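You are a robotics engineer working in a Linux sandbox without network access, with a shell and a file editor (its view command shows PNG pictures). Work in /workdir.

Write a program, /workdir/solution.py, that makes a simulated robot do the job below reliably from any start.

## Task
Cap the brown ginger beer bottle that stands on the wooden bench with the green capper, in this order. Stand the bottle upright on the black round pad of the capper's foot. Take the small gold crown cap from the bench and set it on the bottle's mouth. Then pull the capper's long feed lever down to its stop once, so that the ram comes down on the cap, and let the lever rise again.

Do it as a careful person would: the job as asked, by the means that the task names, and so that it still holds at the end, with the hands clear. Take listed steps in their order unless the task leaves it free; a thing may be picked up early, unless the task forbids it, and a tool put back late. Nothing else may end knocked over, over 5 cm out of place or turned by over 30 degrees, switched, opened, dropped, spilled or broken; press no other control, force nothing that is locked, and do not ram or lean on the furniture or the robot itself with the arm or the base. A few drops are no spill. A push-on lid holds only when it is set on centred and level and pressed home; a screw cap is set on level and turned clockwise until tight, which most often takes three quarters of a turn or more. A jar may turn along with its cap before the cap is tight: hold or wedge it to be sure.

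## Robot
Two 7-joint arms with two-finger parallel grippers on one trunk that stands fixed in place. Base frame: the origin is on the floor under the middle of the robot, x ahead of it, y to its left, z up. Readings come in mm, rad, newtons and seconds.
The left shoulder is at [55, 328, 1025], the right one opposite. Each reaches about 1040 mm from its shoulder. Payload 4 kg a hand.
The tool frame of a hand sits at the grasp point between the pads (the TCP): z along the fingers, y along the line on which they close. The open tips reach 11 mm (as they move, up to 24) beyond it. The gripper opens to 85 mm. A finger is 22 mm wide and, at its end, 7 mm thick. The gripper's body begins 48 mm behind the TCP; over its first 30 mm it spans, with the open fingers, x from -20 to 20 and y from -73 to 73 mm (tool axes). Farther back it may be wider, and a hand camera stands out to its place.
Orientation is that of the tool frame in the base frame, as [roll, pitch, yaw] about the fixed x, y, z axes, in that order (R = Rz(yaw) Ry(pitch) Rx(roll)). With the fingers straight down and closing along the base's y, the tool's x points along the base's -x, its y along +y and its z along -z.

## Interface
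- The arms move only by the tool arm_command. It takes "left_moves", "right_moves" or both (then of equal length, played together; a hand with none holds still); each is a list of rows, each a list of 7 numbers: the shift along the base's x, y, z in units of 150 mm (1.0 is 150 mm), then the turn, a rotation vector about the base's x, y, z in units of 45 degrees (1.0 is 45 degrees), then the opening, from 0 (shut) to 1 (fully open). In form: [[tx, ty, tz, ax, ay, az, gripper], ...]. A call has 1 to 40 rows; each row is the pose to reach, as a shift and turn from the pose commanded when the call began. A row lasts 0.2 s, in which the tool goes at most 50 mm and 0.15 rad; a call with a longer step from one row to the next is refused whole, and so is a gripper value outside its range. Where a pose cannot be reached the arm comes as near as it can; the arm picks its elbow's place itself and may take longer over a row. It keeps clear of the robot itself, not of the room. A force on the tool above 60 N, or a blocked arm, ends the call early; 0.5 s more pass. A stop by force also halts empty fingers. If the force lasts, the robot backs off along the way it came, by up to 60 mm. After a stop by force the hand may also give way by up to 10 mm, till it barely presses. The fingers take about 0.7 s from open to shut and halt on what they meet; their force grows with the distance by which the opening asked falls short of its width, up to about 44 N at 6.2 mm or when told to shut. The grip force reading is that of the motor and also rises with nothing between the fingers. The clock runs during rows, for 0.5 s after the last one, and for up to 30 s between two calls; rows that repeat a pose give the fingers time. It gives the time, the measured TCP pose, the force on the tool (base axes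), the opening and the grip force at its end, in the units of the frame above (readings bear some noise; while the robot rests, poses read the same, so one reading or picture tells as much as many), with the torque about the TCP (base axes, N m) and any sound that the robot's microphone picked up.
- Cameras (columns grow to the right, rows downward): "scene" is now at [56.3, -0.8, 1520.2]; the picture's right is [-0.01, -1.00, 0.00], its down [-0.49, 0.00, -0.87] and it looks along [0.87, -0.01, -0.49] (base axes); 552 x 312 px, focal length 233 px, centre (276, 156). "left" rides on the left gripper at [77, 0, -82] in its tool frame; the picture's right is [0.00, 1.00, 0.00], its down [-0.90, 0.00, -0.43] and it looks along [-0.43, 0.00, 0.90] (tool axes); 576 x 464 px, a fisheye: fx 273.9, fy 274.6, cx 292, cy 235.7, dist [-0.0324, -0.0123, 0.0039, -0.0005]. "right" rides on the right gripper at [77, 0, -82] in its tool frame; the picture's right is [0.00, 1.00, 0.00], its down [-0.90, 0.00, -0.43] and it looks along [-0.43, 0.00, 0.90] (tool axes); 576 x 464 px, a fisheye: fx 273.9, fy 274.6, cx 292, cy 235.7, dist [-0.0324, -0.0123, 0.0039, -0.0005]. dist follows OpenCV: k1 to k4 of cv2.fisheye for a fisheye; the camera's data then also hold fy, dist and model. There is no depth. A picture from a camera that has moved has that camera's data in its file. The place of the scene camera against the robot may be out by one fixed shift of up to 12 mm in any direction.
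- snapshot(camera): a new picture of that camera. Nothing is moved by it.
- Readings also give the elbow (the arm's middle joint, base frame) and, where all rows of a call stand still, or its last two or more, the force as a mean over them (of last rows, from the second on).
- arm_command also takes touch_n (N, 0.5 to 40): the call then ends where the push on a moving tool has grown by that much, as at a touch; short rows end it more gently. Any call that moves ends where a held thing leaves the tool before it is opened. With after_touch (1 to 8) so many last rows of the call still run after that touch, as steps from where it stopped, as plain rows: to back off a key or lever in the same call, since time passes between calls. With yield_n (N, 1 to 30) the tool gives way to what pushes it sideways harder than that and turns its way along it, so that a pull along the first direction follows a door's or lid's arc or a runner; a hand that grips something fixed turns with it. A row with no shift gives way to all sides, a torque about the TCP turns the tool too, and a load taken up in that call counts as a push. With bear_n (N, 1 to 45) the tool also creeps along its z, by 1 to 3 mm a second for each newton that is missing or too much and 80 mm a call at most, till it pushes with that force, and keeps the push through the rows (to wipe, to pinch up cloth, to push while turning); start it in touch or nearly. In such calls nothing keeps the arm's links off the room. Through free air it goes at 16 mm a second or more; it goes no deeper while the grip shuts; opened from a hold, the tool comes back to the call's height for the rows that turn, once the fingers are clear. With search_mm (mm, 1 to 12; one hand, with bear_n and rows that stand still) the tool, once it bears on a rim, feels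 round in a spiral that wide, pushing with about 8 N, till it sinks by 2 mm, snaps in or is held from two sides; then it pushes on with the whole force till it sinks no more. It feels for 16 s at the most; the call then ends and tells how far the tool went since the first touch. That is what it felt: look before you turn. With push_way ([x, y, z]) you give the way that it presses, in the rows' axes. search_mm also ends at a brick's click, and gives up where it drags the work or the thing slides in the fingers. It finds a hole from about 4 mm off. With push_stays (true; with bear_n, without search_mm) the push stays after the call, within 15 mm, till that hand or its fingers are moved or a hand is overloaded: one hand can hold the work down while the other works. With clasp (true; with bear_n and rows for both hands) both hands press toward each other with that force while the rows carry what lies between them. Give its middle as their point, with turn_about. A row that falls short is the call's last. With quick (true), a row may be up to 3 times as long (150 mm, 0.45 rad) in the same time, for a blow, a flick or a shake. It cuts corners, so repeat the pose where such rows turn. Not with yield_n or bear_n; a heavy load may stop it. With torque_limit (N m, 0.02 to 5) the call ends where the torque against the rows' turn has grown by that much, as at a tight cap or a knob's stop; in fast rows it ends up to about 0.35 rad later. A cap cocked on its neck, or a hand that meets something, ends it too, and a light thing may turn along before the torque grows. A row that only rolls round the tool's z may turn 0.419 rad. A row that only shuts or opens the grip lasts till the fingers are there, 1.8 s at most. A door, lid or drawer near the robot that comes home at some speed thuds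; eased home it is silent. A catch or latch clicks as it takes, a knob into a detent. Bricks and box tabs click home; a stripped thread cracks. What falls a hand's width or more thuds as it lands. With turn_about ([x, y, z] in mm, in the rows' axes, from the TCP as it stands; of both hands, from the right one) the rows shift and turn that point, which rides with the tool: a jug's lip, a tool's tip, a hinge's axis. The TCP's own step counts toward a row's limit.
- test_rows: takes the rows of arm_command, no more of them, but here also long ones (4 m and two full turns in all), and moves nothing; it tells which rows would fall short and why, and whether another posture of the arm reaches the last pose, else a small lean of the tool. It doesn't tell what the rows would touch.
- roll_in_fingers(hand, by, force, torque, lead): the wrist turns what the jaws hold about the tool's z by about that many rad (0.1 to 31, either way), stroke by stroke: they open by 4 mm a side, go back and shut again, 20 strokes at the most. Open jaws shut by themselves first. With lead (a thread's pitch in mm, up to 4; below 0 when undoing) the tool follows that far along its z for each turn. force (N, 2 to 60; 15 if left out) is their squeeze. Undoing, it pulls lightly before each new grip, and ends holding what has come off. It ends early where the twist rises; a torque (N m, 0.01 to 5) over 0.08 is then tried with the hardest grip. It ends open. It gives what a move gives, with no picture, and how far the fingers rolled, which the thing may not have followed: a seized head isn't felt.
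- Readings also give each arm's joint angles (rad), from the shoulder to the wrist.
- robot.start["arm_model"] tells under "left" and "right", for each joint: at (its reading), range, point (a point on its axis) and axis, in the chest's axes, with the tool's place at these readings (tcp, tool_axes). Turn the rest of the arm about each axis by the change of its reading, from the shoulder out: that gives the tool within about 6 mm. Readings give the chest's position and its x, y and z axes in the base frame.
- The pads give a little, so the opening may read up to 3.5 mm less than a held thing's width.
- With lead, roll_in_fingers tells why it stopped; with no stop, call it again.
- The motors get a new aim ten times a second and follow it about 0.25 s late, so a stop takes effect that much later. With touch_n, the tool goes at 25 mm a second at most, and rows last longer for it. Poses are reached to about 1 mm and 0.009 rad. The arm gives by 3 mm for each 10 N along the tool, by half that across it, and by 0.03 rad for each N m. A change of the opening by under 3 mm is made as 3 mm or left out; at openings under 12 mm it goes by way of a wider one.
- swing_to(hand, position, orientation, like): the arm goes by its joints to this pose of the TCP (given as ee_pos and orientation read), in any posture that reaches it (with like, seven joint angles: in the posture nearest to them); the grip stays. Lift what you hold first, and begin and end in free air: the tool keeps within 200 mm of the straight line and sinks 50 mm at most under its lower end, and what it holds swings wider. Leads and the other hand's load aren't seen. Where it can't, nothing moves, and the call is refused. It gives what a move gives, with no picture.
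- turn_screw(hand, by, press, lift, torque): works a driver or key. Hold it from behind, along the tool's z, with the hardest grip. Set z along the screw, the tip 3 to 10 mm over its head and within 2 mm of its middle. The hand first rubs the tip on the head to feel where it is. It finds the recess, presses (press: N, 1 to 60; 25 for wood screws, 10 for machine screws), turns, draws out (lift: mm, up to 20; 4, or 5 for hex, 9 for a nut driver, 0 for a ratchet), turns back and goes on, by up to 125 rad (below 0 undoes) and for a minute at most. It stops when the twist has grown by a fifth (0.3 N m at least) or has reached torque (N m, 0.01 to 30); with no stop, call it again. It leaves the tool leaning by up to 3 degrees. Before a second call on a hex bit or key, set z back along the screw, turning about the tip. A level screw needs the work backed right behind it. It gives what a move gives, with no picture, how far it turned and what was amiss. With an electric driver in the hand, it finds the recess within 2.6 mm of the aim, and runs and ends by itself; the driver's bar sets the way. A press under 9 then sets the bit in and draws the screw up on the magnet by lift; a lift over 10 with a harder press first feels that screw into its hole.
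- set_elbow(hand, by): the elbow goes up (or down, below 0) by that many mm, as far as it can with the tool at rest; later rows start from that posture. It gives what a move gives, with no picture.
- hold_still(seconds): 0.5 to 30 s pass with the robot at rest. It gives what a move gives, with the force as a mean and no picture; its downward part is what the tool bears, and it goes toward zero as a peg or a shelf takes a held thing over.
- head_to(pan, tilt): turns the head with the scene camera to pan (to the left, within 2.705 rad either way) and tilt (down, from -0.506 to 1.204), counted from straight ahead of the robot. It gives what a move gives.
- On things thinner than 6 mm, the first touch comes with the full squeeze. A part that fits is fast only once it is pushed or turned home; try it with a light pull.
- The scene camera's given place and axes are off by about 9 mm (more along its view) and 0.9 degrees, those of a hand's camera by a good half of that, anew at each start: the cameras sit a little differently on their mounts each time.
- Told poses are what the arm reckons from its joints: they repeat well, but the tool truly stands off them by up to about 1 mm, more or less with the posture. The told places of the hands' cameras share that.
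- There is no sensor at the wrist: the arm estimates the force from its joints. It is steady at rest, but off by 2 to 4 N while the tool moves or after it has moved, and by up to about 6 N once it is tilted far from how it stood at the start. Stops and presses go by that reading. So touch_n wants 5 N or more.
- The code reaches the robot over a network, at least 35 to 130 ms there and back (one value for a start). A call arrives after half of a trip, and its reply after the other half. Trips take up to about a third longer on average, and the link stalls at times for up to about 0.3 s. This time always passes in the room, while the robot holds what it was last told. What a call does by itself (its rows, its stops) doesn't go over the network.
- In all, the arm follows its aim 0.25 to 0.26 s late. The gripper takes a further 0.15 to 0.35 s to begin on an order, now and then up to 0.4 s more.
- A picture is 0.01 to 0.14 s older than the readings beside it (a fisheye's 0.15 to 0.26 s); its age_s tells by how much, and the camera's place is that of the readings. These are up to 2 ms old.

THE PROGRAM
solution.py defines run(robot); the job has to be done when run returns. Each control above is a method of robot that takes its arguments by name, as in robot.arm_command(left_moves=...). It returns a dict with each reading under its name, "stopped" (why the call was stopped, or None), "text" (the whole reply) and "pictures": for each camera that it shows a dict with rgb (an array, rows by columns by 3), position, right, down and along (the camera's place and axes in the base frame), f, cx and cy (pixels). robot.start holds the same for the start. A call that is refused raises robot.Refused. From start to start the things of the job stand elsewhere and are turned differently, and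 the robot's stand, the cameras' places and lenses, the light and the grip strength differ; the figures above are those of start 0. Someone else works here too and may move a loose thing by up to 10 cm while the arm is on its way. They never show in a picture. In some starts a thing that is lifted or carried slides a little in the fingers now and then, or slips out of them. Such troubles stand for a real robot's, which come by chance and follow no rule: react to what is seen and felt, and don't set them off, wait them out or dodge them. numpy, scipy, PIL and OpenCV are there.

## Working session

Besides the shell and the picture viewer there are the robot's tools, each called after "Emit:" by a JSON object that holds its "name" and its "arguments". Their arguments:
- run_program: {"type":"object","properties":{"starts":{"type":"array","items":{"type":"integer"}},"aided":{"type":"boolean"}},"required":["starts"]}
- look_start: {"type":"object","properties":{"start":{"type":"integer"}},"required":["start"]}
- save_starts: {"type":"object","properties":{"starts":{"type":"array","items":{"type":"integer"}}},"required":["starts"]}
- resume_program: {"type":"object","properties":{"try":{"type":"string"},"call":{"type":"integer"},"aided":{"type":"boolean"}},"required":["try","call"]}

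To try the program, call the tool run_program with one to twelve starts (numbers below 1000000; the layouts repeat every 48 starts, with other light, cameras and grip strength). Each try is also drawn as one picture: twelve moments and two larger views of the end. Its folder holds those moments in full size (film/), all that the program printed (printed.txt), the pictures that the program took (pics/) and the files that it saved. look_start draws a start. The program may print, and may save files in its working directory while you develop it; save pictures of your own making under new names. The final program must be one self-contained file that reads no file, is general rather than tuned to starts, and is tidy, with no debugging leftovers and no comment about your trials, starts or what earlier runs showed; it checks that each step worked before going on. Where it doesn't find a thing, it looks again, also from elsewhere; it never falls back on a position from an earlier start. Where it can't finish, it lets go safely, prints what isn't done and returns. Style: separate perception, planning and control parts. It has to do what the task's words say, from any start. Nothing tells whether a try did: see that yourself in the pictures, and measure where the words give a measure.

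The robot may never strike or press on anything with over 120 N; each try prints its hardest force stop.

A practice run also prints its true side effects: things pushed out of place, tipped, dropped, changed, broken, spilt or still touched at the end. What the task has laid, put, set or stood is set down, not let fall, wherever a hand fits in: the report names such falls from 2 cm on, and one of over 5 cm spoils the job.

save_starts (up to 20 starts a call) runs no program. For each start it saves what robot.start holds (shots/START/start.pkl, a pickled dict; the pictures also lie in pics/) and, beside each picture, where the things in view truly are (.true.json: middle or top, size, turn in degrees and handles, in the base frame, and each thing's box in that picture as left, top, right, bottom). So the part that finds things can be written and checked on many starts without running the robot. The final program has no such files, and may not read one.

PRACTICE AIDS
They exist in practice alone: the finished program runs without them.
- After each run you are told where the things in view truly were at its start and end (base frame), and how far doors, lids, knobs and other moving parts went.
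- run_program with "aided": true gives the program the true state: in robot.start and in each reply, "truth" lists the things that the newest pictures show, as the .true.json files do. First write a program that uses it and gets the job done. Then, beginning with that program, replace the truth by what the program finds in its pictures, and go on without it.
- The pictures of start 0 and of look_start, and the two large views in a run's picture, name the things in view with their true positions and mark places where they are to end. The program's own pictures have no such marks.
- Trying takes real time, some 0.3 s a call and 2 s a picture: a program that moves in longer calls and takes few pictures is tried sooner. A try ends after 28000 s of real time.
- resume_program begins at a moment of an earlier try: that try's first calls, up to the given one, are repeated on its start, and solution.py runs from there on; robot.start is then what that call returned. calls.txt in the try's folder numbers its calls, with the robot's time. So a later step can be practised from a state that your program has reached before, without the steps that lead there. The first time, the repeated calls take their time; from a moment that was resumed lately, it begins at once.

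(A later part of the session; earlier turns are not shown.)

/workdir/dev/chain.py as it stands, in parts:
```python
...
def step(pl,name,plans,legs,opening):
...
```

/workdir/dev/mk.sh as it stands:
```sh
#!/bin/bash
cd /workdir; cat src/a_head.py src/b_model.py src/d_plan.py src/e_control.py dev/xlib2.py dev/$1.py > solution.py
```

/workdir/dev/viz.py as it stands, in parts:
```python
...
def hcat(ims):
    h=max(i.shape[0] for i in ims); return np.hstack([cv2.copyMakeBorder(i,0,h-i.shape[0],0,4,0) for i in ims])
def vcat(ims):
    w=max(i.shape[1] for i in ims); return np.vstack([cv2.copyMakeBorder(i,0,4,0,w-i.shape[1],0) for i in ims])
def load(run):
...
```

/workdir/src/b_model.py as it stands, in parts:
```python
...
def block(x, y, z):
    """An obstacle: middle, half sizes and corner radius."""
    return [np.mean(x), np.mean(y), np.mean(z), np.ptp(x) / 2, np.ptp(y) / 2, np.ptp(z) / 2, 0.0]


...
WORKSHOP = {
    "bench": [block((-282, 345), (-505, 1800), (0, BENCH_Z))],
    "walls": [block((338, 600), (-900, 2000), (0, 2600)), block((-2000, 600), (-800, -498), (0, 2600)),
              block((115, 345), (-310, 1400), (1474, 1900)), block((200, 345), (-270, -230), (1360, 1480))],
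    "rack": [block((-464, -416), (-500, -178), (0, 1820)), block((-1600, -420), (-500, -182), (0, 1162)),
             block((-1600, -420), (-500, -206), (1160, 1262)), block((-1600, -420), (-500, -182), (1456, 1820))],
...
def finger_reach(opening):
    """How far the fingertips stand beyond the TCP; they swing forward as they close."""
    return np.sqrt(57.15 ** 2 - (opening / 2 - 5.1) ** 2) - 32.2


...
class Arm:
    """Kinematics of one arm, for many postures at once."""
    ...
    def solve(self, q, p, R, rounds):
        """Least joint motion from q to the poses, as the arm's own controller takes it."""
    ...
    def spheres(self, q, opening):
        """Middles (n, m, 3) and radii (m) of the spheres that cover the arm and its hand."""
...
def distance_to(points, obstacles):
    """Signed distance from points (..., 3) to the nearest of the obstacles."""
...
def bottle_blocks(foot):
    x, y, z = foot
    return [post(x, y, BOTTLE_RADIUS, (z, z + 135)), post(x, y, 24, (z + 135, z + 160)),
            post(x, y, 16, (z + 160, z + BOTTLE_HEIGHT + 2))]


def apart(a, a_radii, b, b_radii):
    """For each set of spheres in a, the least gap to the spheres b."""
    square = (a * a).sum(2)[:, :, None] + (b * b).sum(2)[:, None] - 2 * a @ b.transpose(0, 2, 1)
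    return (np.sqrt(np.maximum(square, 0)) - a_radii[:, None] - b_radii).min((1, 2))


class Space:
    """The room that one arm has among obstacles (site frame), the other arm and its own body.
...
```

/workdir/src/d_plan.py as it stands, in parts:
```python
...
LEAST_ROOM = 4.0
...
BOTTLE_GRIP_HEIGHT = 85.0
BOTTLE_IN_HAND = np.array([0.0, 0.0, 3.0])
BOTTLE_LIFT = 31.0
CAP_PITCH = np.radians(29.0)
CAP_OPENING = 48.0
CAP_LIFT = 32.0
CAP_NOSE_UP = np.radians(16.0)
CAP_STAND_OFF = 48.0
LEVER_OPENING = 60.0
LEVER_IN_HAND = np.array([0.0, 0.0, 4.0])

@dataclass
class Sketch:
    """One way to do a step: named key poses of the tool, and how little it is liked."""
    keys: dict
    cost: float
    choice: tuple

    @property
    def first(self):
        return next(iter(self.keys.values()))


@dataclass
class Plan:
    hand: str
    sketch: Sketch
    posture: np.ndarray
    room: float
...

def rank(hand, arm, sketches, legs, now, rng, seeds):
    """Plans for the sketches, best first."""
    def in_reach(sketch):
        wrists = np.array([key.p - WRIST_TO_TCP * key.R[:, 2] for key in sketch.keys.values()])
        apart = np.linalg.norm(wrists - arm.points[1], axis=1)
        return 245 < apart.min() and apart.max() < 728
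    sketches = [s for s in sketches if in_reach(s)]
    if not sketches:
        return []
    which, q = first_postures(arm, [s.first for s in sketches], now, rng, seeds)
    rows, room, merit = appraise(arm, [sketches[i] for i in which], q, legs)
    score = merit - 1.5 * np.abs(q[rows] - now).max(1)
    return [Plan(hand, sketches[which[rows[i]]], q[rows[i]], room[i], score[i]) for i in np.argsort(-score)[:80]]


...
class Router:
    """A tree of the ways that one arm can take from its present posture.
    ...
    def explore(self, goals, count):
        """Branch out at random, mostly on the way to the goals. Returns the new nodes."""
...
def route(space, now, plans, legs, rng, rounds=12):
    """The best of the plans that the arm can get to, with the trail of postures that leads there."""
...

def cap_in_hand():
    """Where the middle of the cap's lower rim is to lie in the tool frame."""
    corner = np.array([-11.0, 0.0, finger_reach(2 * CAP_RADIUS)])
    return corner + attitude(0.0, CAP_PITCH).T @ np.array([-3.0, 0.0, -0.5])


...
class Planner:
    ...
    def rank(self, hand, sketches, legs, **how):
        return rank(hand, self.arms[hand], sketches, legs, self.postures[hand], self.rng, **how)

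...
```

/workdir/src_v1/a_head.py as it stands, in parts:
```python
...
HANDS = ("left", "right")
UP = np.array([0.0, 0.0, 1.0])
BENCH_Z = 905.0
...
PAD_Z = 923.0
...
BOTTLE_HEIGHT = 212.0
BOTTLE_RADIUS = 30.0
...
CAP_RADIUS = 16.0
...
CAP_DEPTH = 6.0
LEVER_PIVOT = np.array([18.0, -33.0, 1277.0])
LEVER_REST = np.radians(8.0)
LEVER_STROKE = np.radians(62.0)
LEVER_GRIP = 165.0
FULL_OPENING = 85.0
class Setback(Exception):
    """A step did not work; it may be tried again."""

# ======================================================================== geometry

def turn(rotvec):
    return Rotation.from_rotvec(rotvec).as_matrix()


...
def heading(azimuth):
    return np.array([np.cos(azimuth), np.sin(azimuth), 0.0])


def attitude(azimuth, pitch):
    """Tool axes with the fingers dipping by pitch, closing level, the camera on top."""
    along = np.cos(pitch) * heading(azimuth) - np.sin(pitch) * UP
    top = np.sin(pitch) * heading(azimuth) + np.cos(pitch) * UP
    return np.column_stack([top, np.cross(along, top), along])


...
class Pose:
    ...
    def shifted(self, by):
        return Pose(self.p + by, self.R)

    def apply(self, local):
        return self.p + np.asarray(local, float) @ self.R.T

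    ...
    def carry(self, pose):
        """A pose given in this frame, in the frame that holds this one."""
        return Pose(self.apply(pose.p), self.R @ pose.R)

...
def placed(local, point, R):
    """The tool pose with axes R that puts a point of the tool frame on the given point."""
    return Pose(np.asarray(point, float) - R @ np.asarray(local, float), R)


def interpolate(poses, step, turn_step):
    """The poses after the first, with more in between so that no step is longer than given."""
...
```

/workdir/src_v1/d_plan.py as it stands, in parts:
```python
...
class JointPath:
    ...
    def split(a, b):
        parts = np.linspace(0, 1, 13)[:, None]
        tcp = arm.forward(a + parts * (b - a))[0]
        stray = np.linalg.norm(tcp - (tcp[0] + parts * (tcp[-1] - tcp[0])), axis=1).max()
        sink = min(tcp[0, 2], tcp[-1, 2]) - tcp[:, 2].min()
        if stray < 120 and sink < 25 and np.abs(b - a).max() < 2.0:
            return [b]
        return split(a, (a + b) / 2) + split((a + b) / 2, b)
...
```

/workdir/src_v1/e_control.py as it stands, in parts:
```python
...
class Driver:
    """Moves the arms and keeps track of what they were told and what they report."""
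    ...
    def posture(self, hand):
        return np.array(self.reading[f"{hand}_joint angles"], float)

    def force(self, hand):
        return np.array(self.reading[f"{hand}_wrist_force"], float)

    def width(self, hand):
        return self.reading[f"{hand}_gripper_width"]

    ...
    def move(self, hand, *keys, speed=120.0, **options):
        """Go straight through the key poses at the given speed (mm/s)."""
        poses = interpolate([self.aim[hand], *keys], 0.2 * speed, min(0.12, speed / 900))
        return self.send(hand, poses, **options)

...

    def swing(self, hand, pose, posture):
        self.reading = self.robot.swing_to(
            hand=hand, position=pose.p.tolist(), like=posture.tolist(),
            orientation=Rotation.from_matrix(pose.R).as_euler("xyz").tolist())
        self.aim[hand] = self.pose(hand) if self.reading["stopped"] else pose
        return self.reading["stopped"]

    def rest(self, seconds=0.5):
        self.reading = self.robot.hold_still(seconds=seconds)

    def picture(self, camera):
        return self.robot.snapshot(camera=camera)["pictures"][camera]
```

```bash
cd /workdir; python3 - <<'E'
p='src/d_plan.py'; s=open(p).read()
a=s.index('def cap_in_hand():')
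s=s[:a]+'''def survey_keys(choice):
    """Key poses (site frame) from which a hand's camera sees the capper's foot, rolled three ways."""
    azimuth, pitch, roll, distance = choice
    def view(more_pitch, more_roll, nearer):
        R = attitude(azimuth, pitch + more_pitch) @ turn([0, 0, roll + more_roll])
        return placed([0, 0, distance - nearer], [-20, 0, PAD_Z], R)
    return {"first": view(0.1, -0.9, 0), "second": view(-0.1, 0, 0), "third": view(0.1, 0.9, 40)}


def bottle_keys(foot, choice):
    """Key poses (site frame) that take the bottle from where its foot stands to the pad."""
    take, put, pitch, draw = choice
    def held(point, azimuth):
        return placed(BOTTLE_IN_HAND, point + BOTTLE_GRIP_HEIGHT * UP, attitude(azimuth, pitch))
    high = BENCH_Z + BOTTLE_LIFT
    lifted = np.array([foot[0], foot[1], high])
    grip, stood = held(foot, take), held(PAD_Z * UP, put)
    return {"look": grip.shifted(-110 * heading(take) + 160 * UP),
            "near": grip.shifted(-66 * heading(take) + 8 * UP),
            "grip": grip,
            "lifted": held(lifted, take),
            "drawn": held(lifted - draw * heading(take), take),
            "before": held(high * UP - 75 * heading(put), put),
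            "over": held(high * UP, put),
            "stood": stood,
            "out": stood.shifted(-66 * heading(put) + 8 * UP),
            "clear": stood.shifted(-110 * heading(put) + 90 * UP)}


def cap_in_hand():
    """Where the middle of the cap's lower rim is to lie in the tool frame."""
    corner = np.array([-11.0, 0.0, finger_reach(2 * CAP_RADIUS)])
    return corner + attitude(0.0, CAP_PITCH).T @ np.array([-3.0, 0.0, -0.5])


def cap_keys(cap, choice):
    """Key poses (site frame) that take the cap from where it lies to the bottle's mouth."""
    take, put, draw = choice
    local = cap_in_hand()
    grip = placed(local, cap, attitude(take, CAP_PITCH))
    lifted = grip.shifted((BENCH_Z + CAP_LIFT - cap[2]) * UP)
    mouth = (PAD_Z + BOTTLE_HEIGHT) * UP
    level, raised = attitude(put, CAP_PITCH), attitude(put, CAP_PITCH - CAP_NOSE_UP)
    seated = placed(local, mouth - CAP_DEPTH * UP, level)
    return {"look": grip.shifted(60 * UP - 25 * heading(take)),
            "grip": grip,
            "lifted": lifted,
            "drawn": lifted.shifted(-draw * heading(take) + 10 * UP),
            "below": placed(local, (BENCH_Z + CAP_LIFT + 20) * UP - 120 * heading(put), level),
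            "facing": placed(local, mouth + 2 * UP - CAP_STAND_OFF * heading(put), raised),
            "over": placed(local, mouth + 2 * UP, raised),
            "seated": seated,
            "clear": seated.shifted(-90 * heading(put))}


def lever_frame(angle):
    """The lever's grip, pulled down by angle: x out along the lever, z against the pull."""
    lean = LEVER_REST + angle
    out = np.array([-np.sin(lean), 0.0, np.cos(lean)])
    back = np.array([np.cos(lean), 0.0, np.sin(lean)])
    return Pose(LEVER_PIVOT + LEVER_GRIP * out, np.column_stack([out, np.cross(back, out), back]))


def lever_hold(angle, choice):
    around, lean, roll = choice
    R = turn([around, 0, 0]) @ turn([0, lean, 0]) @ turn([0, 0, roll])
    return lever_frame(angle).carry(placed(LEVER_IN_HAND, np.zeros(3), R))


def lever_keys(choice):
    """Key poses (site frame) that take the lever's grip and pull it down."""
    grip = lever_hold(0.0, choice)
    keys = {"look": grip.shifted(-85 * grip.R[:, 2]), "grip": grip}
    for k in range(1, 4):
        keys[f"pull {k}"] = lever_hold(k / 3 * LEVER_STROKE, choice)
    return keys


class Planner:
    """Chooses the way of taking hold, the posture and the way there for each step."""

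    def __init__(self, arms, site, posture_of):
        self.arms, self.site, self.posture_of = arms, site, posture_of
        self.doubt = 15.0
        self.bottle = None
        self.rng = np.random.default_rng(0)

    def space(self, hand, leg, alone=False, more=()):
        obstacles = dict(WORKSHOP)
        if self.bottle is None:
            obstacles["bottle"] = [block((-282, 120), (-450, 420), (BENCH_Z, PAD_Z + BOTTLE_HEIGHT))]
        else:
            obstacles["bottle"] = bottle_blocks(self.site.local(self.bottle))
        far = [b for name, blocks in obstacles.items() if name not in leg.near + leg.without for b in blocks]
        near = [b for name in leg.near for b in obstacles[name]]
        other = other_hand(hand)
        other_arm = None if alone else self.arms[other].spheres(self.posture_of(other), FULL_OPENING)
        return Space(self.arms[hand], self.site, far + list(more), near, other_arm, leg.opening, self.doubt)

    def tracks(self, hand, task, alone=False):
        return [(leg.samples, self.space(hand, leg, alone)) for leg in task.legs]

    def sketch(self, keys, cost, choice):
        return Sketch({name: self.site.carry(pose) for name, pose in keys.items()}, cost, choice)

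    def options(self, hand, task):
        return rank(hand, self.arms[hand], task.sketches, self.tracks(hand, task, True), self.posture_of(hand), self.rng)

    def plan(self, hand, task, options, alone):
        space = self.space(hand, Leg(0, task.legs[0].opening), alone)
        return route(space, self.posture_of(hand), options, self.tracks(hand, task, alone), self.rng)

    def sweep(self, plan):
        """The spheres that a plan's arm passes through."""
        arm, q = self.arms[plan.hand], plan.posture[None]
        postures = list(plan.trail[::2])
        for pose in interpolate(list(plan.sketch.keys.values()), 40, 0.15):
            q, _ = arm.solve(q, pose.p[None], pose.R[None], 3)
            postures.append(q[0])
        middles, radii = arm.spheres(np.array(postures), FULL_OPENING)
        coarse = radii > 18
        return middles[:, coarse].reshape(1, -1, 3), np.tile(radii[coarse] + 10, len(postures))

    def make_way(self, plan):
        """A trail that takes the other arm out of a plan's way, or None."""
        hand, sweep = other_hand(plan.hand), self.sweep(plan)
        now = self.posture_of(hand)
        router = Router(self.space(hand, Leg(0, FULL_OPENING)), now, self.rng)
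        best, score = None, -np.inf
        for k in range(10):
            for node in router.explore(router.nodes, 110):
                gap = apart(*router.arm.spheres(router.nodes[node], FULL_OPENING), *sweep)[0]
                merit = min(gap, 110) / 8 + min(router.rooms[node], 70) / 10 - router.costs[node]
                if gap > 45 and merit > score:
                    best, score = router.trails[node], merit
            if score > 17 - 1.5 * k:
                break
        return best

    def survey_task(self):
        choices = [(np.radians(azimuth), np.radians(pitch), np.radians(roll), distance)
                   for azimuth in range(-75, 76, 15) for roll in (0, 90, 180, 270)
                   for pitch, distance in ((45, 370), (58, 330))]
        sketches = [self.sketch(survey_keys(c), 4 * abs(c[0]), c) for c in choices if not self.hides_pad(c[0])]
        return Task(sketches, 2 * [Leg(5, FULL_OPENING)])

    def hides_pad(self, azimuth):
        if self.bottle is None:
            return False
        foot = self.site.local(self.bottle)
        line = np.linspace(45, 200, 8)[:, None] * -heading(azimuth)
        return np.linalg.norm((line - foot)[:, :2], axis=1).min() < 75

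    def bottle_sketch(self, choice):
        keys = bottle_keys(self.site.local(self.bottle), choice)
        way = [keys[name].apply(BOTTLE_IN_HAND) for name in ("lifted", "drawn", "before", "over")]
        axis = np.concatenate([np.linspace(a, b, 12) for a, b in zip(way, way[1:])])
        tall = [b for name in ("fruit press", "can crusher", "column", "walls") for b in WORKSHOP[name]]
        room = np.min([distance_to(axis + rise * UP, tall) for rise in (-45, 0, 45)], 0) - BOTTLE_RADIUS
        if room.min() < min(LEAST_ROOM, room[0] - 0.5):
            return None
        take, put, _, draw = choice
        return self.sketch(keys, max(0.0, 16 - room[6:].min()) + 3 * abs(put) + 2 * abs(take - put) + draw / 40, choice)

    def bottle_task(self):
        choices = [(np.radians(take), np.radians(put), np.radians(pitch), draw)
                   for take in range(-135, 136, 15) for put in (-50, -25, 0, 25, 50)
                   for pitch in (12, 27) for draw in (0, 90) if abs(take - put) <= 90]
        holding = dict(opening=2 * BOTTLE_RADIUS, near=("bell",), without=("bottle",))
        leaving = dict(opening=FULL_OPENING, near=("bell",), without=("bottle",))
        legs = [Leg(4, FULL_OPENING), Leg(2, FULL_OPENING, without=("bottle",)), Leg(1, **holding), Leg(2, **holding),
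                Leg(8, **holding), Leg(2, **holding), Leg(1, **leaving), Leg(2, **leaving), Leg(2, **leaving)]
        return Task([s for s in map(self.bottle_sketch, choices) if s], legs)

    def cap_sketch(self, cap, choice):
        take, put, draw = choice
        cost = 7 * abs(put) + 2 * abs(take - put) + draw / 40
        return self.sketch(cap_keys(self.site.local(cap), choice), cost, choice)

    def cap_task(self, cap):
        choices = [(np.radians(take), np.radians(put), draw)
                   for take in range(-135, 136, 15) for put in (-50, -35, -20, 0, 20, 35)
                   for draw in (0, 110) if abs(take - put) <= 100]
        low = dict(opening=CAP_OPENING, near=("bench", "foot", "bottle"))
        carrying = dict(opening=2 * CAP_RADIUS, near=("bench", "foot"))
        capping = dict(opening=2 * CAP_RADIUS, near=("bottle", "bell", "head"))
        legs = [Leg(2, **low), Leg(1, **low), Leg(3, **carrying), Leg(8, **carrying), Leg(5, **capping),
                Leg(2, **capping), Leg(2, **capping), Leg(2, **capping)]
        return Task([self.cap_sketch(cap, c) for c in choices], legs)

    def lever_task(self):
        choices = [(np.radians(around), np.radians(lean), roll) for around in range(-90, 91, 15)
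                   for lean in (0, -20, -40, -55) for roll in (0.0, np.pi)]
        sketches = [self.sketch(lever_keys(c), 5 * abs(np.cos(c[0])) + 4 * abs(c[1]), c) for c in choices]
        return Task(sketches, [Leg(2, LEVER_OPENING, without=("lever",))] + 3 * [Leg(3, 24.0, without=("lever",))])


'''
s=s.replace('''@dataclass
class Plan:''','''@dataclass
class Leg:
    """The way from one key pose to the next: how often to check it, and what the hand may come near."""
    samples: int
    opening: float
    near: tuple = ()
    without: tuple = ()


@dataclass
class Task:
    sketches: list
    legs: list


@dataclass
class Plan:''')
s=s.replace("def rank(hand, arm, sketches, legs, now, rng, seeds):","def rank(hand, arm, sketches, legs, now, rng, seeds=9):")
open(p,'w').write(s)
p='src/a_head.py'; s=open(p).read()
s=s.replace('''# ======================================================================== geometry
''','''def other_hand(hand):
    return HANDS[1 - HANDS.index(hand)]


# ======================================================================== geometry
''')
open(p,'w').write(s)
p='src/e_control.py'; s=open(p).read()
a=s.index('    def swing('); b=s.index('    def rest(')
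s=s[:a]+s[b:]
open(p,'w').write(s)
E
cat > dev/xlib2.py <<'E'
import pickle,time
np.set_printoptions(precision=2,suppress=True,linewidth=170)
class Spy:
    def __init__(s,robot): s.r=robot; s.start=robot.start; s.Refused=robot.Refused; s.log=[]; s.last=robot.start
    def __getattr__(s,n):
        def f(**kw):
            r=getattr(s.r,n)(**kw); s.log.append((n,r))
            if 'left_ee_pos' in r: s.last=r
            if r.get('truth'): s.truth=r['truth']
            return r
        return f
class X:
    def __init__(s,robot):
        s.spy=Spy(robot); s.d=Driver(s.spy); d=robot.start
        s.spy.truth=d.get('truth') or robot.snapshot(camera='scene')['truth']
        s.spy.log.append(('start',d))
        f=s.T('bottle capper foot'); s.site=Pose(np.array(f['top'][:2]+[0.]),turn([0,0,np.radians(f['yaw']+90)]))
        model=d.get('arm_model') or pickle.load(open('/workdir/shots/0/start.pkl','rb'))['arm_model']
        s.pl=Planner({h:Arm(model[h],Pose(np.array([0,0,1024.8]),np.eye(3))) for h in HANDS},s.site,s.d.posture)
        s.known={}; s.note('start'); s.pl.bottle=s.foot('ginger beer bottle'); s.worst=0
    def T(s,n): return next((t for t in s.spy.truth if t['name']==n),None)
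    def foot(s,n):
        t=s.known[n]; return np.array(t['centre'][:2]+[t['foot_top_z'][0]])
    def note(s,tag,h=None):
        for n in ('ginger beer bottle','crown cap'):
            t=s.T(n)
            if not t: continue
            old=s.known.get(n); s.known[n]=t
            if h and s.d.opening[h]==0 and np.linalg.norm(s.d.pose(h).local(t['centre']))<45:
                print('   held',tag,n[-6:],s.d.pose(h).local(t['centre']).round(),t['tilt'],s.d.width(h))
            elif old and np.linalg.norm(np.subtract(old['centre'],t['centre']))>3:
                print('   MOVED',tag,n[-6:],s.site.local(old['centre']).round(),'->',s.site.local(t['centre']).round(),'tilt',t['tilt'],'hand at',h and round(np.linalg.norm(s.d.pose(h).p-old['centre'])))
    def shot(s,h,tag):
        s.d.picture(h); s.spy.log[-1]=(tag,s.spy.log[-1][1]); s.note(tag,h)
    def say(s,h,tag):
        r=s.d.reading; print(f"[{len(s.spy.log)}] {tag}: t={r['time_s']} p={s.site.local(s.d.pose(h).p)} aim={s.site.local(s.d.aim[h].p)} F={s.site.R.T@s.d.force(h)} w={s.d.width(h)} gf={r[h+'_finger_force']} {r['stopped'] or ''}")
    def follow(s,h,trail):
        arm=s.pl.arms[h]; errs=[]
        for k in range(1,len(trail),14):
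            part=trail[k:k+14]; why=s.d.move(h,*map(arm.pose,part),speed=200)
            errs.append(round(float(np.abs(s.d.posture(h)-part[-1]).max()),3))
            if why: print('STOP',why); raise Setback(why)
            if errs[-1]>0.12: print('   off',errs,s.d.posture(h),part[-1]); return False
        print('   trail',h,errs); return True
    def reach(s,task,hands=HANDS,prefer=None):
        for attempt in range(5):
            best=None
            O={h:s.pl.options(h,task) for h in hands}
            for h in sorted([h for h in hands if O[h]],key=lambda h:-O[h][0].score-8*(h==prefer)):
                for alone in (False,True):
                    P=s.pl.plan(h,task,O[h],alone)
                    if P:
                        sc=P.score+8*(h==prefer)-6*alone
                        if best is None or sc>best[0]: best=(sc,P,alone)
                        if P.score>O[h][0].score-8: break
                if best and best[0]>25: break
            if not best: raise Setback('no plan')
            _,P,alone=best; print(' plan',P.hand,np.round([np.degrees(v) if abs(v)<7 else v for v in P.sketch.choice]),'room',round(float(P.room)),'score',round(float(P.score)),'alone' if alone else '')
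            if alone:
                w=s.pl.make_way(P)
                if w is None: raise Setback('no way')
                if not s.follow(other_hand(P.hand),w): continue
            if abs(s.d.opening[P.hand]-task.legs[0].opening)>1: s.d.grip(P.hand,task.legs[0].opening)
            if s.follow(P.hand,P.trail): return P
        raise Setback('lost')
    def save(s): pickle.dump((s.site.R,s.site.p,s.spy.log),open('log.pkl','wb'))
E
cat > dev/e6.py <<'E'
def run(robot):
    x=X(robot); d=x.d; pl=x.pl; B='ginger beer bottle'; C='crown cap'
    try:
        P=x.reach(pl.survey_task(),prefer='left'); h=P.hand
        for n,k in P.sketch.keys.items(): d.move(h,k); x.shot(h,'survey')
        pl.doubt=0
        for _ in range(3):
            pl.bottle=x.foot(B); P=x.reach(pl.bottle_task(),prefer=h); h=P.hand; k=P.sketch.keys
            x.shot(h,'b look')
            if np.linalg.norm(pl.bottle-x.foot(B))>3: continue
            d.move(h,k['near']); x.shot(h,'b near')
            if np.linalg.norm(pl.bottle-x.foot(B))<3: break
            d.move(h,k['look'])
        d.move(h,k['grip'],speed=60); x.shot(h,'b grip'); d.grip(h,0); x.shot(h,'b shut')
        d.move(h,k['lifted'],speed=60); x.shot(h,'b lifted')
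        d.move(h,k['drawn'],k['before'],speed=90); x.shot(h,'b before')
        if d.width(h)<50: print('LOST BOTTLE'); return
        d.move(h,k['over'],speed=60); x.shot(h,'b over')
        d.move(h,k['stood'].shifted(-5*UP),speed=15,touch_n=6); x.say(h,'stood')
        d.grip(h,85); d.move(h,k['out']); x.shot(h,'b out'); d.move(h,k['clear']); x.shot(h,'b clear')
        pl.bottle=x.foot(B)
        for _ in range(3):
            cap=x.foot(C); P=x.reach(pl.cap_task(cap),prefer=h); h=P.hand; k=P.sketch.keys
            x.shot(h,'c look')
            if np.linalg.norm(cap-x.foot(C))>3: continue
            d.move(h,k['grip'].shifted(10*UP),speed=60); x.shot(h,'c hover')
            if np.linalg.norm(cap-x.foot(C))<3: break
            d.move(h,k['look'])
        d.move(h,k['grip'].shifted(-6*UP),speed=10,touch_n=6); x.say(h,'touch')
        d.move(h,d.aim[h].shifted(1.3*UP)); d.grip(h,0); x.shot(h,'c shut')
        d.move(h,k['lifted'],speed=60); x.shot(h,'c lifted')
        d.move(h,k['drawn'],k['below']); x.shot(h,'c below')
        d.move(h,k['facing']); x.shot(h,'c facing')
        if d.width(h)<25: print('LOST CAP'); return
        t=x.known[C]; held=d.pose(h).local(t['centre'])+k['seated'].R.T@(-3.5*UP)
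        mouth=x.foot(B)+BOTTLE_HEIGHT*UP
        d.move(h,placed(held,mouth+2*UP,k['over'].R),speed=40); x.shot(h,'c over')
        seated=placed(held,mouth-CAP_DEPTH*UP,k['seated'].R)
        d.move(h,seated.shifted(3*UP),speed=30); d.move(h,seated.shifted(-5*UP),speed=10,touch_n=5); x.say(h,'seated'); x.shot(h,'c seated')
        d.grip(h,46); d.move(h,k['clear'],speed=60); x.shot(h,'c clear'); print('cap',x.site.local(x.known[C]['centre']),x.known[C]['tilt'],'bottle',x.site.local(x.foot(B)))
        P=x.reach(pl.lever_task(),prefer=h); h=P.hand; k=P.sketch.keys; x.shot(h,'l look')
        hold=lambda a: x.site.carry(lever_hold(np.radians(a),P.sketch.choice))
        d.move(h,k['grip'],speed=60); d.grip(h,0); F0=d.force(h); print('lever width',d.width(h))
        d.move(h,*[hold(a) for a in range(3,46,3)],speed=80); out=[]
        for a in (48,51,53,55,57,59,61,63):
            why=d.move(h,hold(a),speed=40); lf=x.site.carry(lever_frame(np.radians(a)))
            g=x.site.local(d.pose(h).apply(LEVER_IN_HAND))-LEVER_PIVOT; F=lf.R.T@(d.force(h)-F0)
            out.append(f"{a}:{np.degrees(np.arctan2(-g[0],g[2])-LEVER_REST):.1f}/{F[2]:.0f}")
            if why or F[2]>42: break
        print(' '.join(out),why)
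        d.move(h,*[hold(b) for b in range(a,0,-3)],hold(0),speed=80); d.grip(h,60); d.move(h,k['look']); x.shot(h,'l done')
        x.shot('scene','end') if 0 else d.picture('scene')
    except Setback as e: print('SETBACK',e)
    finally: x.save()
E
bash dev/mk.sh e6; python3 -c "import solution"
```

```text
(no output)
```

Emit:
{"name": "run_program", "arguments": {"starts": [3,22], "aided": true}}

```text
start 3: the program ran to its end; ended at 127 s after 79 calls; force stops 0; side effects: none; picture: runs/010_start3/film.png
truly, at the start (base frame, mm): ginger beer bottle middle [476.0, 251.0, 1011.0], turned -95.0 degrees; bottle capper foot top [686.0, 290.0, 923.0], turned -45.0 degrees; crown cap middle [707.0, 21.0, 908.0], turned -24.0 degrees; left ginger beer bottle's neck top [476.0, 251.0, 1111.0], turned -95.0 degrees; bottle capper lever middle [712.0, 270.0, 1378.0], turned to -0.0 degrees (shut 0.0, open 85.0); jam jar middle [434.0, -309.0, 1209.0], turned -159.0 degrees; jam jar middle [362.0, -385.0, 1209.0], turned -143.0 degrees; jam jar middle [505.0, -239.0, 1209.0], turned -179.0 degrees; jam jar middle [504.0, -389.0, 1209.0], turned -118.0 degrees; jam jar middle [431.0, -458.0, 1209.0], turned -113.0 degrees; jam jar middle [286.0, -457.0, 1209.0], turned -179.0 degrees; jam jar middle [574.0, -316.0, 1209.0], turned -85.0 degrees; fruit press plate middle [368.0, 552.0, 1250.0], slid to 0.0 (shut 0.0, open 172.0); fruit press crank middle [334.0, 517.0, 1312.0], turned to 0.0 degrees (shut 0.0, open 360.0); jam jar middle [359.0, -531.0, 1209.0], turned -131.0 degrees; capper ram middle [686.0, 290.0, 1232.0], slid to -0.0 (shut 0.0, open 50.0)
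truly, at the end (base frame, mm): ginger beer bottle middle [686.0, 290.0, 1029.0], turned -80.0 degrees; bottle capper foot top [686.0, 290.0, 923.0], turned -45.0 degrees; left ginger beer bottle's neck top [686.0, 290.0, 1129.0], turned -80.0 degrees; bottle capper lever middle [712.0, 270.0, 1378.0], turned to -0.0 degrees (shut 0.0, open 85.0); jam jar middle [434.0, -309.0, 1209.0], turned -159.0 degrees; jam jar middle [362.0, -385.0, 1209.0], turned -143.0 degrees; jam jar middle [505.0, -239.0, 1209.0], turned -179.0 degrees; jam jar middle [504.0, -389.0, 1209.0], turned -118.0 degrees; capper ram middle [686.0, 290.0, 1232.0], slid to 0.0 (shut 0.0, open 50.0); jam jar middle [431.0, -458.0, 1209.0], turned -113.0 degrees; jam jar middle [286.0, -457.0, 1209.0], turned -179.0 degrees; jam jar middle [574.0, -316.0, 1209.0], turned -85.0 degrees; pickle jar middle [788.0, 460.0, 1549.0], turned -84.0 degrees; jam jar middle [359.0, -531.0, 1209.0], turned -131.0 degrees; hops jar clip middle [677.0, 515.0, 1591.0], turned to -0.0 degrees (shut 0.0, open 80.0); pickle jar middle [859.0, 388.0, 1549.0], turned -5.0 degrees
truly, parts that move: bottle capper lever turns from 0 (shut) to 85 (open) degrees: -0 at the start, -0 to 54.9 on the way, -0 at the end; fruit press plate slides from 0 (shut) to 172 (open) mm: 0 at the start, 0 to 0 on the way, 0 at the end; fruit press crank turns from 0 (shut) to 360 (open) degrees: 0 at the start, 0 to 0 on the way, 0 at the end; capper ram slides from 0 (shut) to 50 (open) mm: -0 at the start, -0 to 32.3 on the way, 0 at the end; can crusher ram slides from 0 (shut) to 115 (open) mm: -0 at the start, -0 to -0 on the way, -0 at the end; yeast jar clip turns from 0 (shut) to 80 (open) degrees: -0 at the start, -0 to -0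 on the way, -0 at the end; malt jar clip turns from 0 (shut) to 80 (open) degrees: -0 at the start, -0 to -0 on the way, -0 at the end; yeast jar lid turns from 0 (shut) to 125 (open) degrees: -0 at the start, -0 to -0 on the way, -0 at the end
 plan left [  0.  58.  90. 330.] room 42 score 45 
   trail left [0.006, 0.01, 0.008]
 plan left [-15.   0.  27.  90.] room 34 score 36 
   trail left [0.053, 0.071, 0.037, 0.029, 0.036, 0.047]
   held b shut bottle [19.  1. -6.] 0 59.5
   held b lifted bottle [19.  1. -7.] 0 59.5
   held b before bottle [18.  0. -6.] 0 59.5
   held b over bottle [19.  0. -6.] 0 59.5
[30] stood: t=57.3 p=[  -2.62    0.49 1009.8 ] aim=[  -2.62    0.49 1009.8 ] F=[-1.06 -0.07 -4.8 ] w=59.5 gf=24.5 stopped in row 6 (left hand): the force on the tool changed by as much as was asked; the commanded pose now lies on the row's line, as far along as the tool got
   MOVED b out bottle [   1.   -1. 1041.] -> [   0.    0. 1029.] tilt 0 hand at 74
 plan left [-30.   0.   0.] room 27 score 40 
   trail left [0.011]
[41] touch: t=70.2 p=[-186.68 -198.98  925.4 ] aim=[-186.68 -198.98  925.4 ] F=[-0.21  0.21  0.1 ] w=47.9 gf=0.2 stopped in row 8 (left hand): the force on the tool changed by as much as was asked; the commanded pose now lies on the row's line, as far along as the tool got
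   held c shut wn cap [-7.  0. 24.] 0 32.5
   held c lifted wn cap [-7.  0. 24.] 0 32.5
   held c below wn cap [-7. -1. 24.] 0 32.5
   held c facing wn cap [-7. -0. 24.] 16 32.5
   held c over wn cap [-7.  0. 24.] 16 32.5
[54] seated: t=83.8 p=[ -17.11   -0.71 1150.9 ] aim=[ -17.11   -0.71 1150.9 ] F=[-0.21 -1.34 -0.2 ] w=32.5 gf=24.6 stopped in row 4 (left hand): the force on the tool changed by as much as was asked; the commanded pose now lies on the row's line, as far along as the tool got
   held c seated wn cap [-7. -0. 24.] 0 32.5
cap [   0.71   -0.71 1133.  ] 0 bottle [  0.   0. 923.]
 plan left [-60.   0.   0.] room 45 score 42 
   trail left [0.009, 0.027, 0.013, 0.052]
lever width 23.4
48:47.3/4 51:50.4/6 53:52.2/7 55:52.7/14 57:54.5/14 59:54.7/22 61:54.9/29 63:55.4/34 None
   MOVED l done wn cap [   1.   -1. 1133.] -> [-89840. -18920. -99997.] tilt 0 hand at 308

start 22: the program ran to its end; ended at 129 s after 81 calls; force stops 0; side effects: none; picture: runs/010_start22/film.png
truly, at the start (base frame, mm): ginger beer bottle middle [430.0, -210.0, 1011.0], turned 130.0 degrees; bottle capper foot top [640.0, -330.0, 923.0], turned -90.0 degrees; crown cap middle [436.0, -329.0, 908.0], turned -86.0 degrees; left ginger beer bottle's neck top [430.0, -210.0, 1111.0], turned 130.0 degrees; bottle capper lever middle [644.0, -363.0, 1378.0], turned to -0.0 degrees (shut 0.0, open 85.0); gingham jar cover middle [498.0, 367.0, 906.0], its own corners [[581.0, 445.0, 906.0], [424.0, 450.0, 906.0], [416.0, 293.0, 906.0], [574.0, 288.0, 906.0]], 100% lying open; capper ram middle [640.0, -330.0, 1232.0], slid to -0.0 (shut 0.0, open 50.0); fruit press crank middle [552.0, 80.0, 1312.0], turned to 0.0 degrees (shut 0.0, open 360.0); fruit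 press plate middle [600.0, 80.0, 1250.0], slid to 0.0 (shut 0.0, open 172.0); ice cream maker switch middle [637.0, 502.0, 940.0], turned to -9.0 degrees (shut -9.0, open 9.0); gingham jar cover middle [498.0, 607.0, 905.0], its own corners [[574.0, 692.0, 906.0], [417.0, 683.0, 906.0], [423.0, 526.0, 906.0], [581.0, 535.0, 906.0]], 100% lying open; ice cream maker lid middle [747.0, 470.0, 1073.0], turned to -0.0 degrees (shut 0.0, open 100.0); can crusher ram middle [600.0, -670.0, 1166.0], slid to -0.0 (shut 0.0, open 115.0); food tin middle [136.0, -576.0, 895.0], turned 173.0 degrees; ice cream maker middle [746.0, 470.0, 986.0], turned -90.0 degrees
truly, at the end (base frame, mm): ginger beer bottle middle [643.0, -328.0, 1029.0], turned 136.0 degrees; bottle capper foot top [640.0, -330.0, 923.0], turned -90.0 degrees; left ginger beer bottle's neck top [643.0, -328.0, 1129.0], turned 136.0 degrees; bottle capper lever middle [644.0, -363.0, 1378.0], turned to -0.0 degrees (shut 0.0, open 85.0); capper ram middle [640.0, -330.0, 1232.0], slid to 0.0 (shut 0.0, open 50.0); pickle jar middle [833.0, -282.0, 1549.0], turned -129.0 degrees; pickle jar middle [832.0, -383.0, 1549.0], turned -50.0 degrees; storage jar middle [845.0, -166.0, 1562.0], turned -92.0 degrees; gingham jar cover middle [498.0, 367.0, 906.0], its own corners [[581.0, 445.0, 906.0], [424.0, 450.0, 906.0], [416.0, 293.0, 906.0], [574.0, 288.0, 906.0]], 100% lying open; pickle jar middle [829.0, -486.0, 1549.0], turned -66.0 degrees; fruit press crank middle [552.0, 80.0, 1312.0], turned to 0.0 degrees (shut 0.0, open 360.0); gingham jar cover middle [498.0, 607.0, 905.0], its own corners [[574.0, 692.0, 906.0], [417.0, 683.0, 906.0], [423.0, 526.0, 906.0], [581.0, 535.0, 906.0]], 100% lying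 open; fruit press plate middle [600.0, 80.0, 1250.0], slid to 0.0 (shut 0.0, open 172.0); can crusher lever middle [604.0, -703.0, 1346.0], turned to -0.0 degrees (shut 0.0, open 85.0); ice cream maker switch middle [637.0, 502.0, 940.0], turned to -9.0 degrees (shut -9.0, open 9.0)
truly, parts that move: bottle capper lever turns from 0 (shut) to 85 (open) degrees: -0 at the start, -0 to 55.1 on the way, -0 at the end; capper ram slides from 0 (shut) to 50 (open) mm: -0 at the start, -0 to 32.4 on the way, 0 at the end; fruit press crank turns from 0 (shut) to 360 (open) degrees: 0 at the start, 0 to 0 on the way, 0 at the end; fruit press plate slides from 0 (shut) to 172 (open) mm: 0 at the start, 0 to 0 on the way, 0 at the end; ice cream maker switch turns from -9 (shut) to 9 (open) degrees: -9 at the start, -9 to -9 on the way, -9 at the end; ice cream maker lid turns from 0 (shut) to 100 (open) degrees: -0 at the start, -0 to -0 on the way, -0 at the end; can crusher ram slides from 0 (shut) to 115 (open) mm: -0 at the start, -0 to -0 on the way, -0 at the end; can crusher lever turns from 0 (shut) to 85 (open) degrees: -0 at the start, -0 to -0 on the way, -0 at the end
 plan right [  0.  58.   0. 330.] room 60 score 44 
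   trail right [0.003, 0.029, 0.029, 0.04]
 plan right [-30. -25.  27.   0.] room 18 score 26 
   trail right [0.02, 0.007, 0.087, 0.097]
   held b shut bottle [19. -2. -6.] 0 59.7
   held b lifted bottle [19. -2. -6.] 0 59.7
   held b before bottle [19. -2. -6.] 0 59.7
   held b over bottle [20. -2. -6.] 0 59.7
[29] stood: t=49.9 p=[  -2.3    1.4 1008.7] aim=[  -2.3    1.4 1008.7] F=[-0.3  1.2 -1.5] w=59.7 gf=39.4 stopped in row 6 (right hand): the force on the tool changed by as much as was asked; the commanded pose now lies on the row's line, as far along as the tool got
   MOVED b out bottle [   2.    1. 1042.] -> [   3.    2. 1029.] tilt 0 hand at 75
 plan right [-90. -35.   0.] room 23 score 28 
   trail right [0.008, 0.031]
[41] touch: t=66.5 p=[-204.3   13.6  924.5] aim=[-204.3   13.6  924.5] F=[ 0.  -1.   2.4] w=47.9 gf=0.1 stopped in row 8 (right hand): the force on the tool changed by as much as was asked; the commanded pose now lies on the row's line, as far along as the tool got
   held c shut wn cap [-9. -2. 19.] 0 34.0
   held c lifted wn cap [-9. -1. 20.] 0 34.0
   held c below wn cap [-8. -2. 20.] 0 34.0
   held c facing wn cap [-8. -3. 20.] 16 34.0
   held c over wn cap [-7. -2. 19.] 16 34.0
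[54] seated: t=81.2 p=[  -9.8    8.  1148.6] aim=[  -9.8    8.  1148.6] F=[2.7 2.6 2.2] w=34.0 gf=40.0 stopped in row 4 (right hand): the force on the tool changed by as much as was asked; the commanded pose now lies on the row's line, as far along as the tool got
   held c seated wn cap [-7. -2. 19.] 0 34.0
cap [   2.    2. 1133.] 0 bottle [  3.   2. 923.]
 plan right [-60. -20.   0.] room 42 score 37 alone
   trail left [0.077]
   trail right [0.021, 0.118, 0.017, 0.052, 0.02]
lever width 23.6
48:47.1/9 51:50.1/9 53:52.2/7 55:52.9/16 57:54.7/15 59:55.1/26 61:55.2/35 63:55.5/48 None
   MOVED l done wn cap [   2.    2. 1133.] -> [-89840. -18920. -99996.] tilt 0 hand at 338
```

```bash
cd /workdir; cat > dev/sheet.py <<'E'
import sys; sys.path.insert(0,'/workdir/dev')
from viz import *
run=sys.argv[1]; tags=sys.argv[2].split(','); sc=float(sys.argv[3]) if len(sys.argv)>3 else 0.75
C=[c for c in load(run) if c['tag'] in tags]
ims=[]
for c in C:
    im=cv2.resize(np.ascontiguousarray(c['rgb'][:,:,::-1]),None,fx=sc,fy=sc,interpolation=cv2.INTER_AREA); cv2.putText(im,c['tag'],(4,14),0,0.5,(0,255,255),1); ims.append(im)
n=int(1320/(576*sc))
cv2.imwrite('/workdir/pics/sheet.png',vcat([hcat(ims[i:i+n]) for i in range(0,len(ims),n)]))
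E
python3 dev/sheet.py 010_start3 "survey,b look,b near,b grip,b before,b out,b clear"
```

```text
(no output)
```

View /workdir/pics/sheet.png

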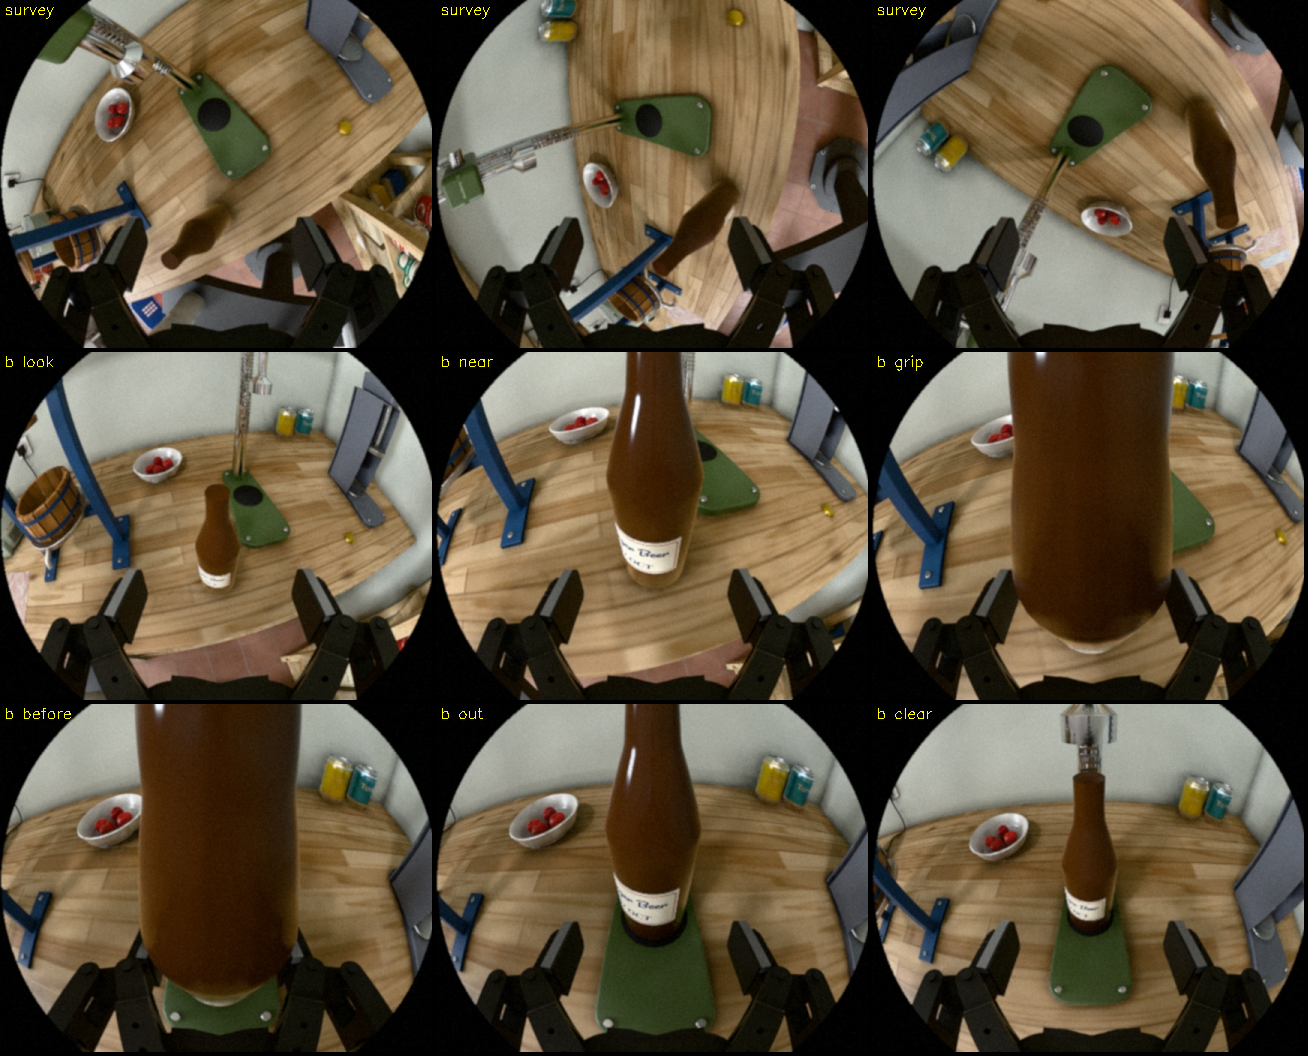

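```bash
cd /workdir; python3 dev/sheet.py 010_start3 "c look,c hover,c shut,c below,c facing,c over,c clear,l look,l done"
```

```text
(no output)
```

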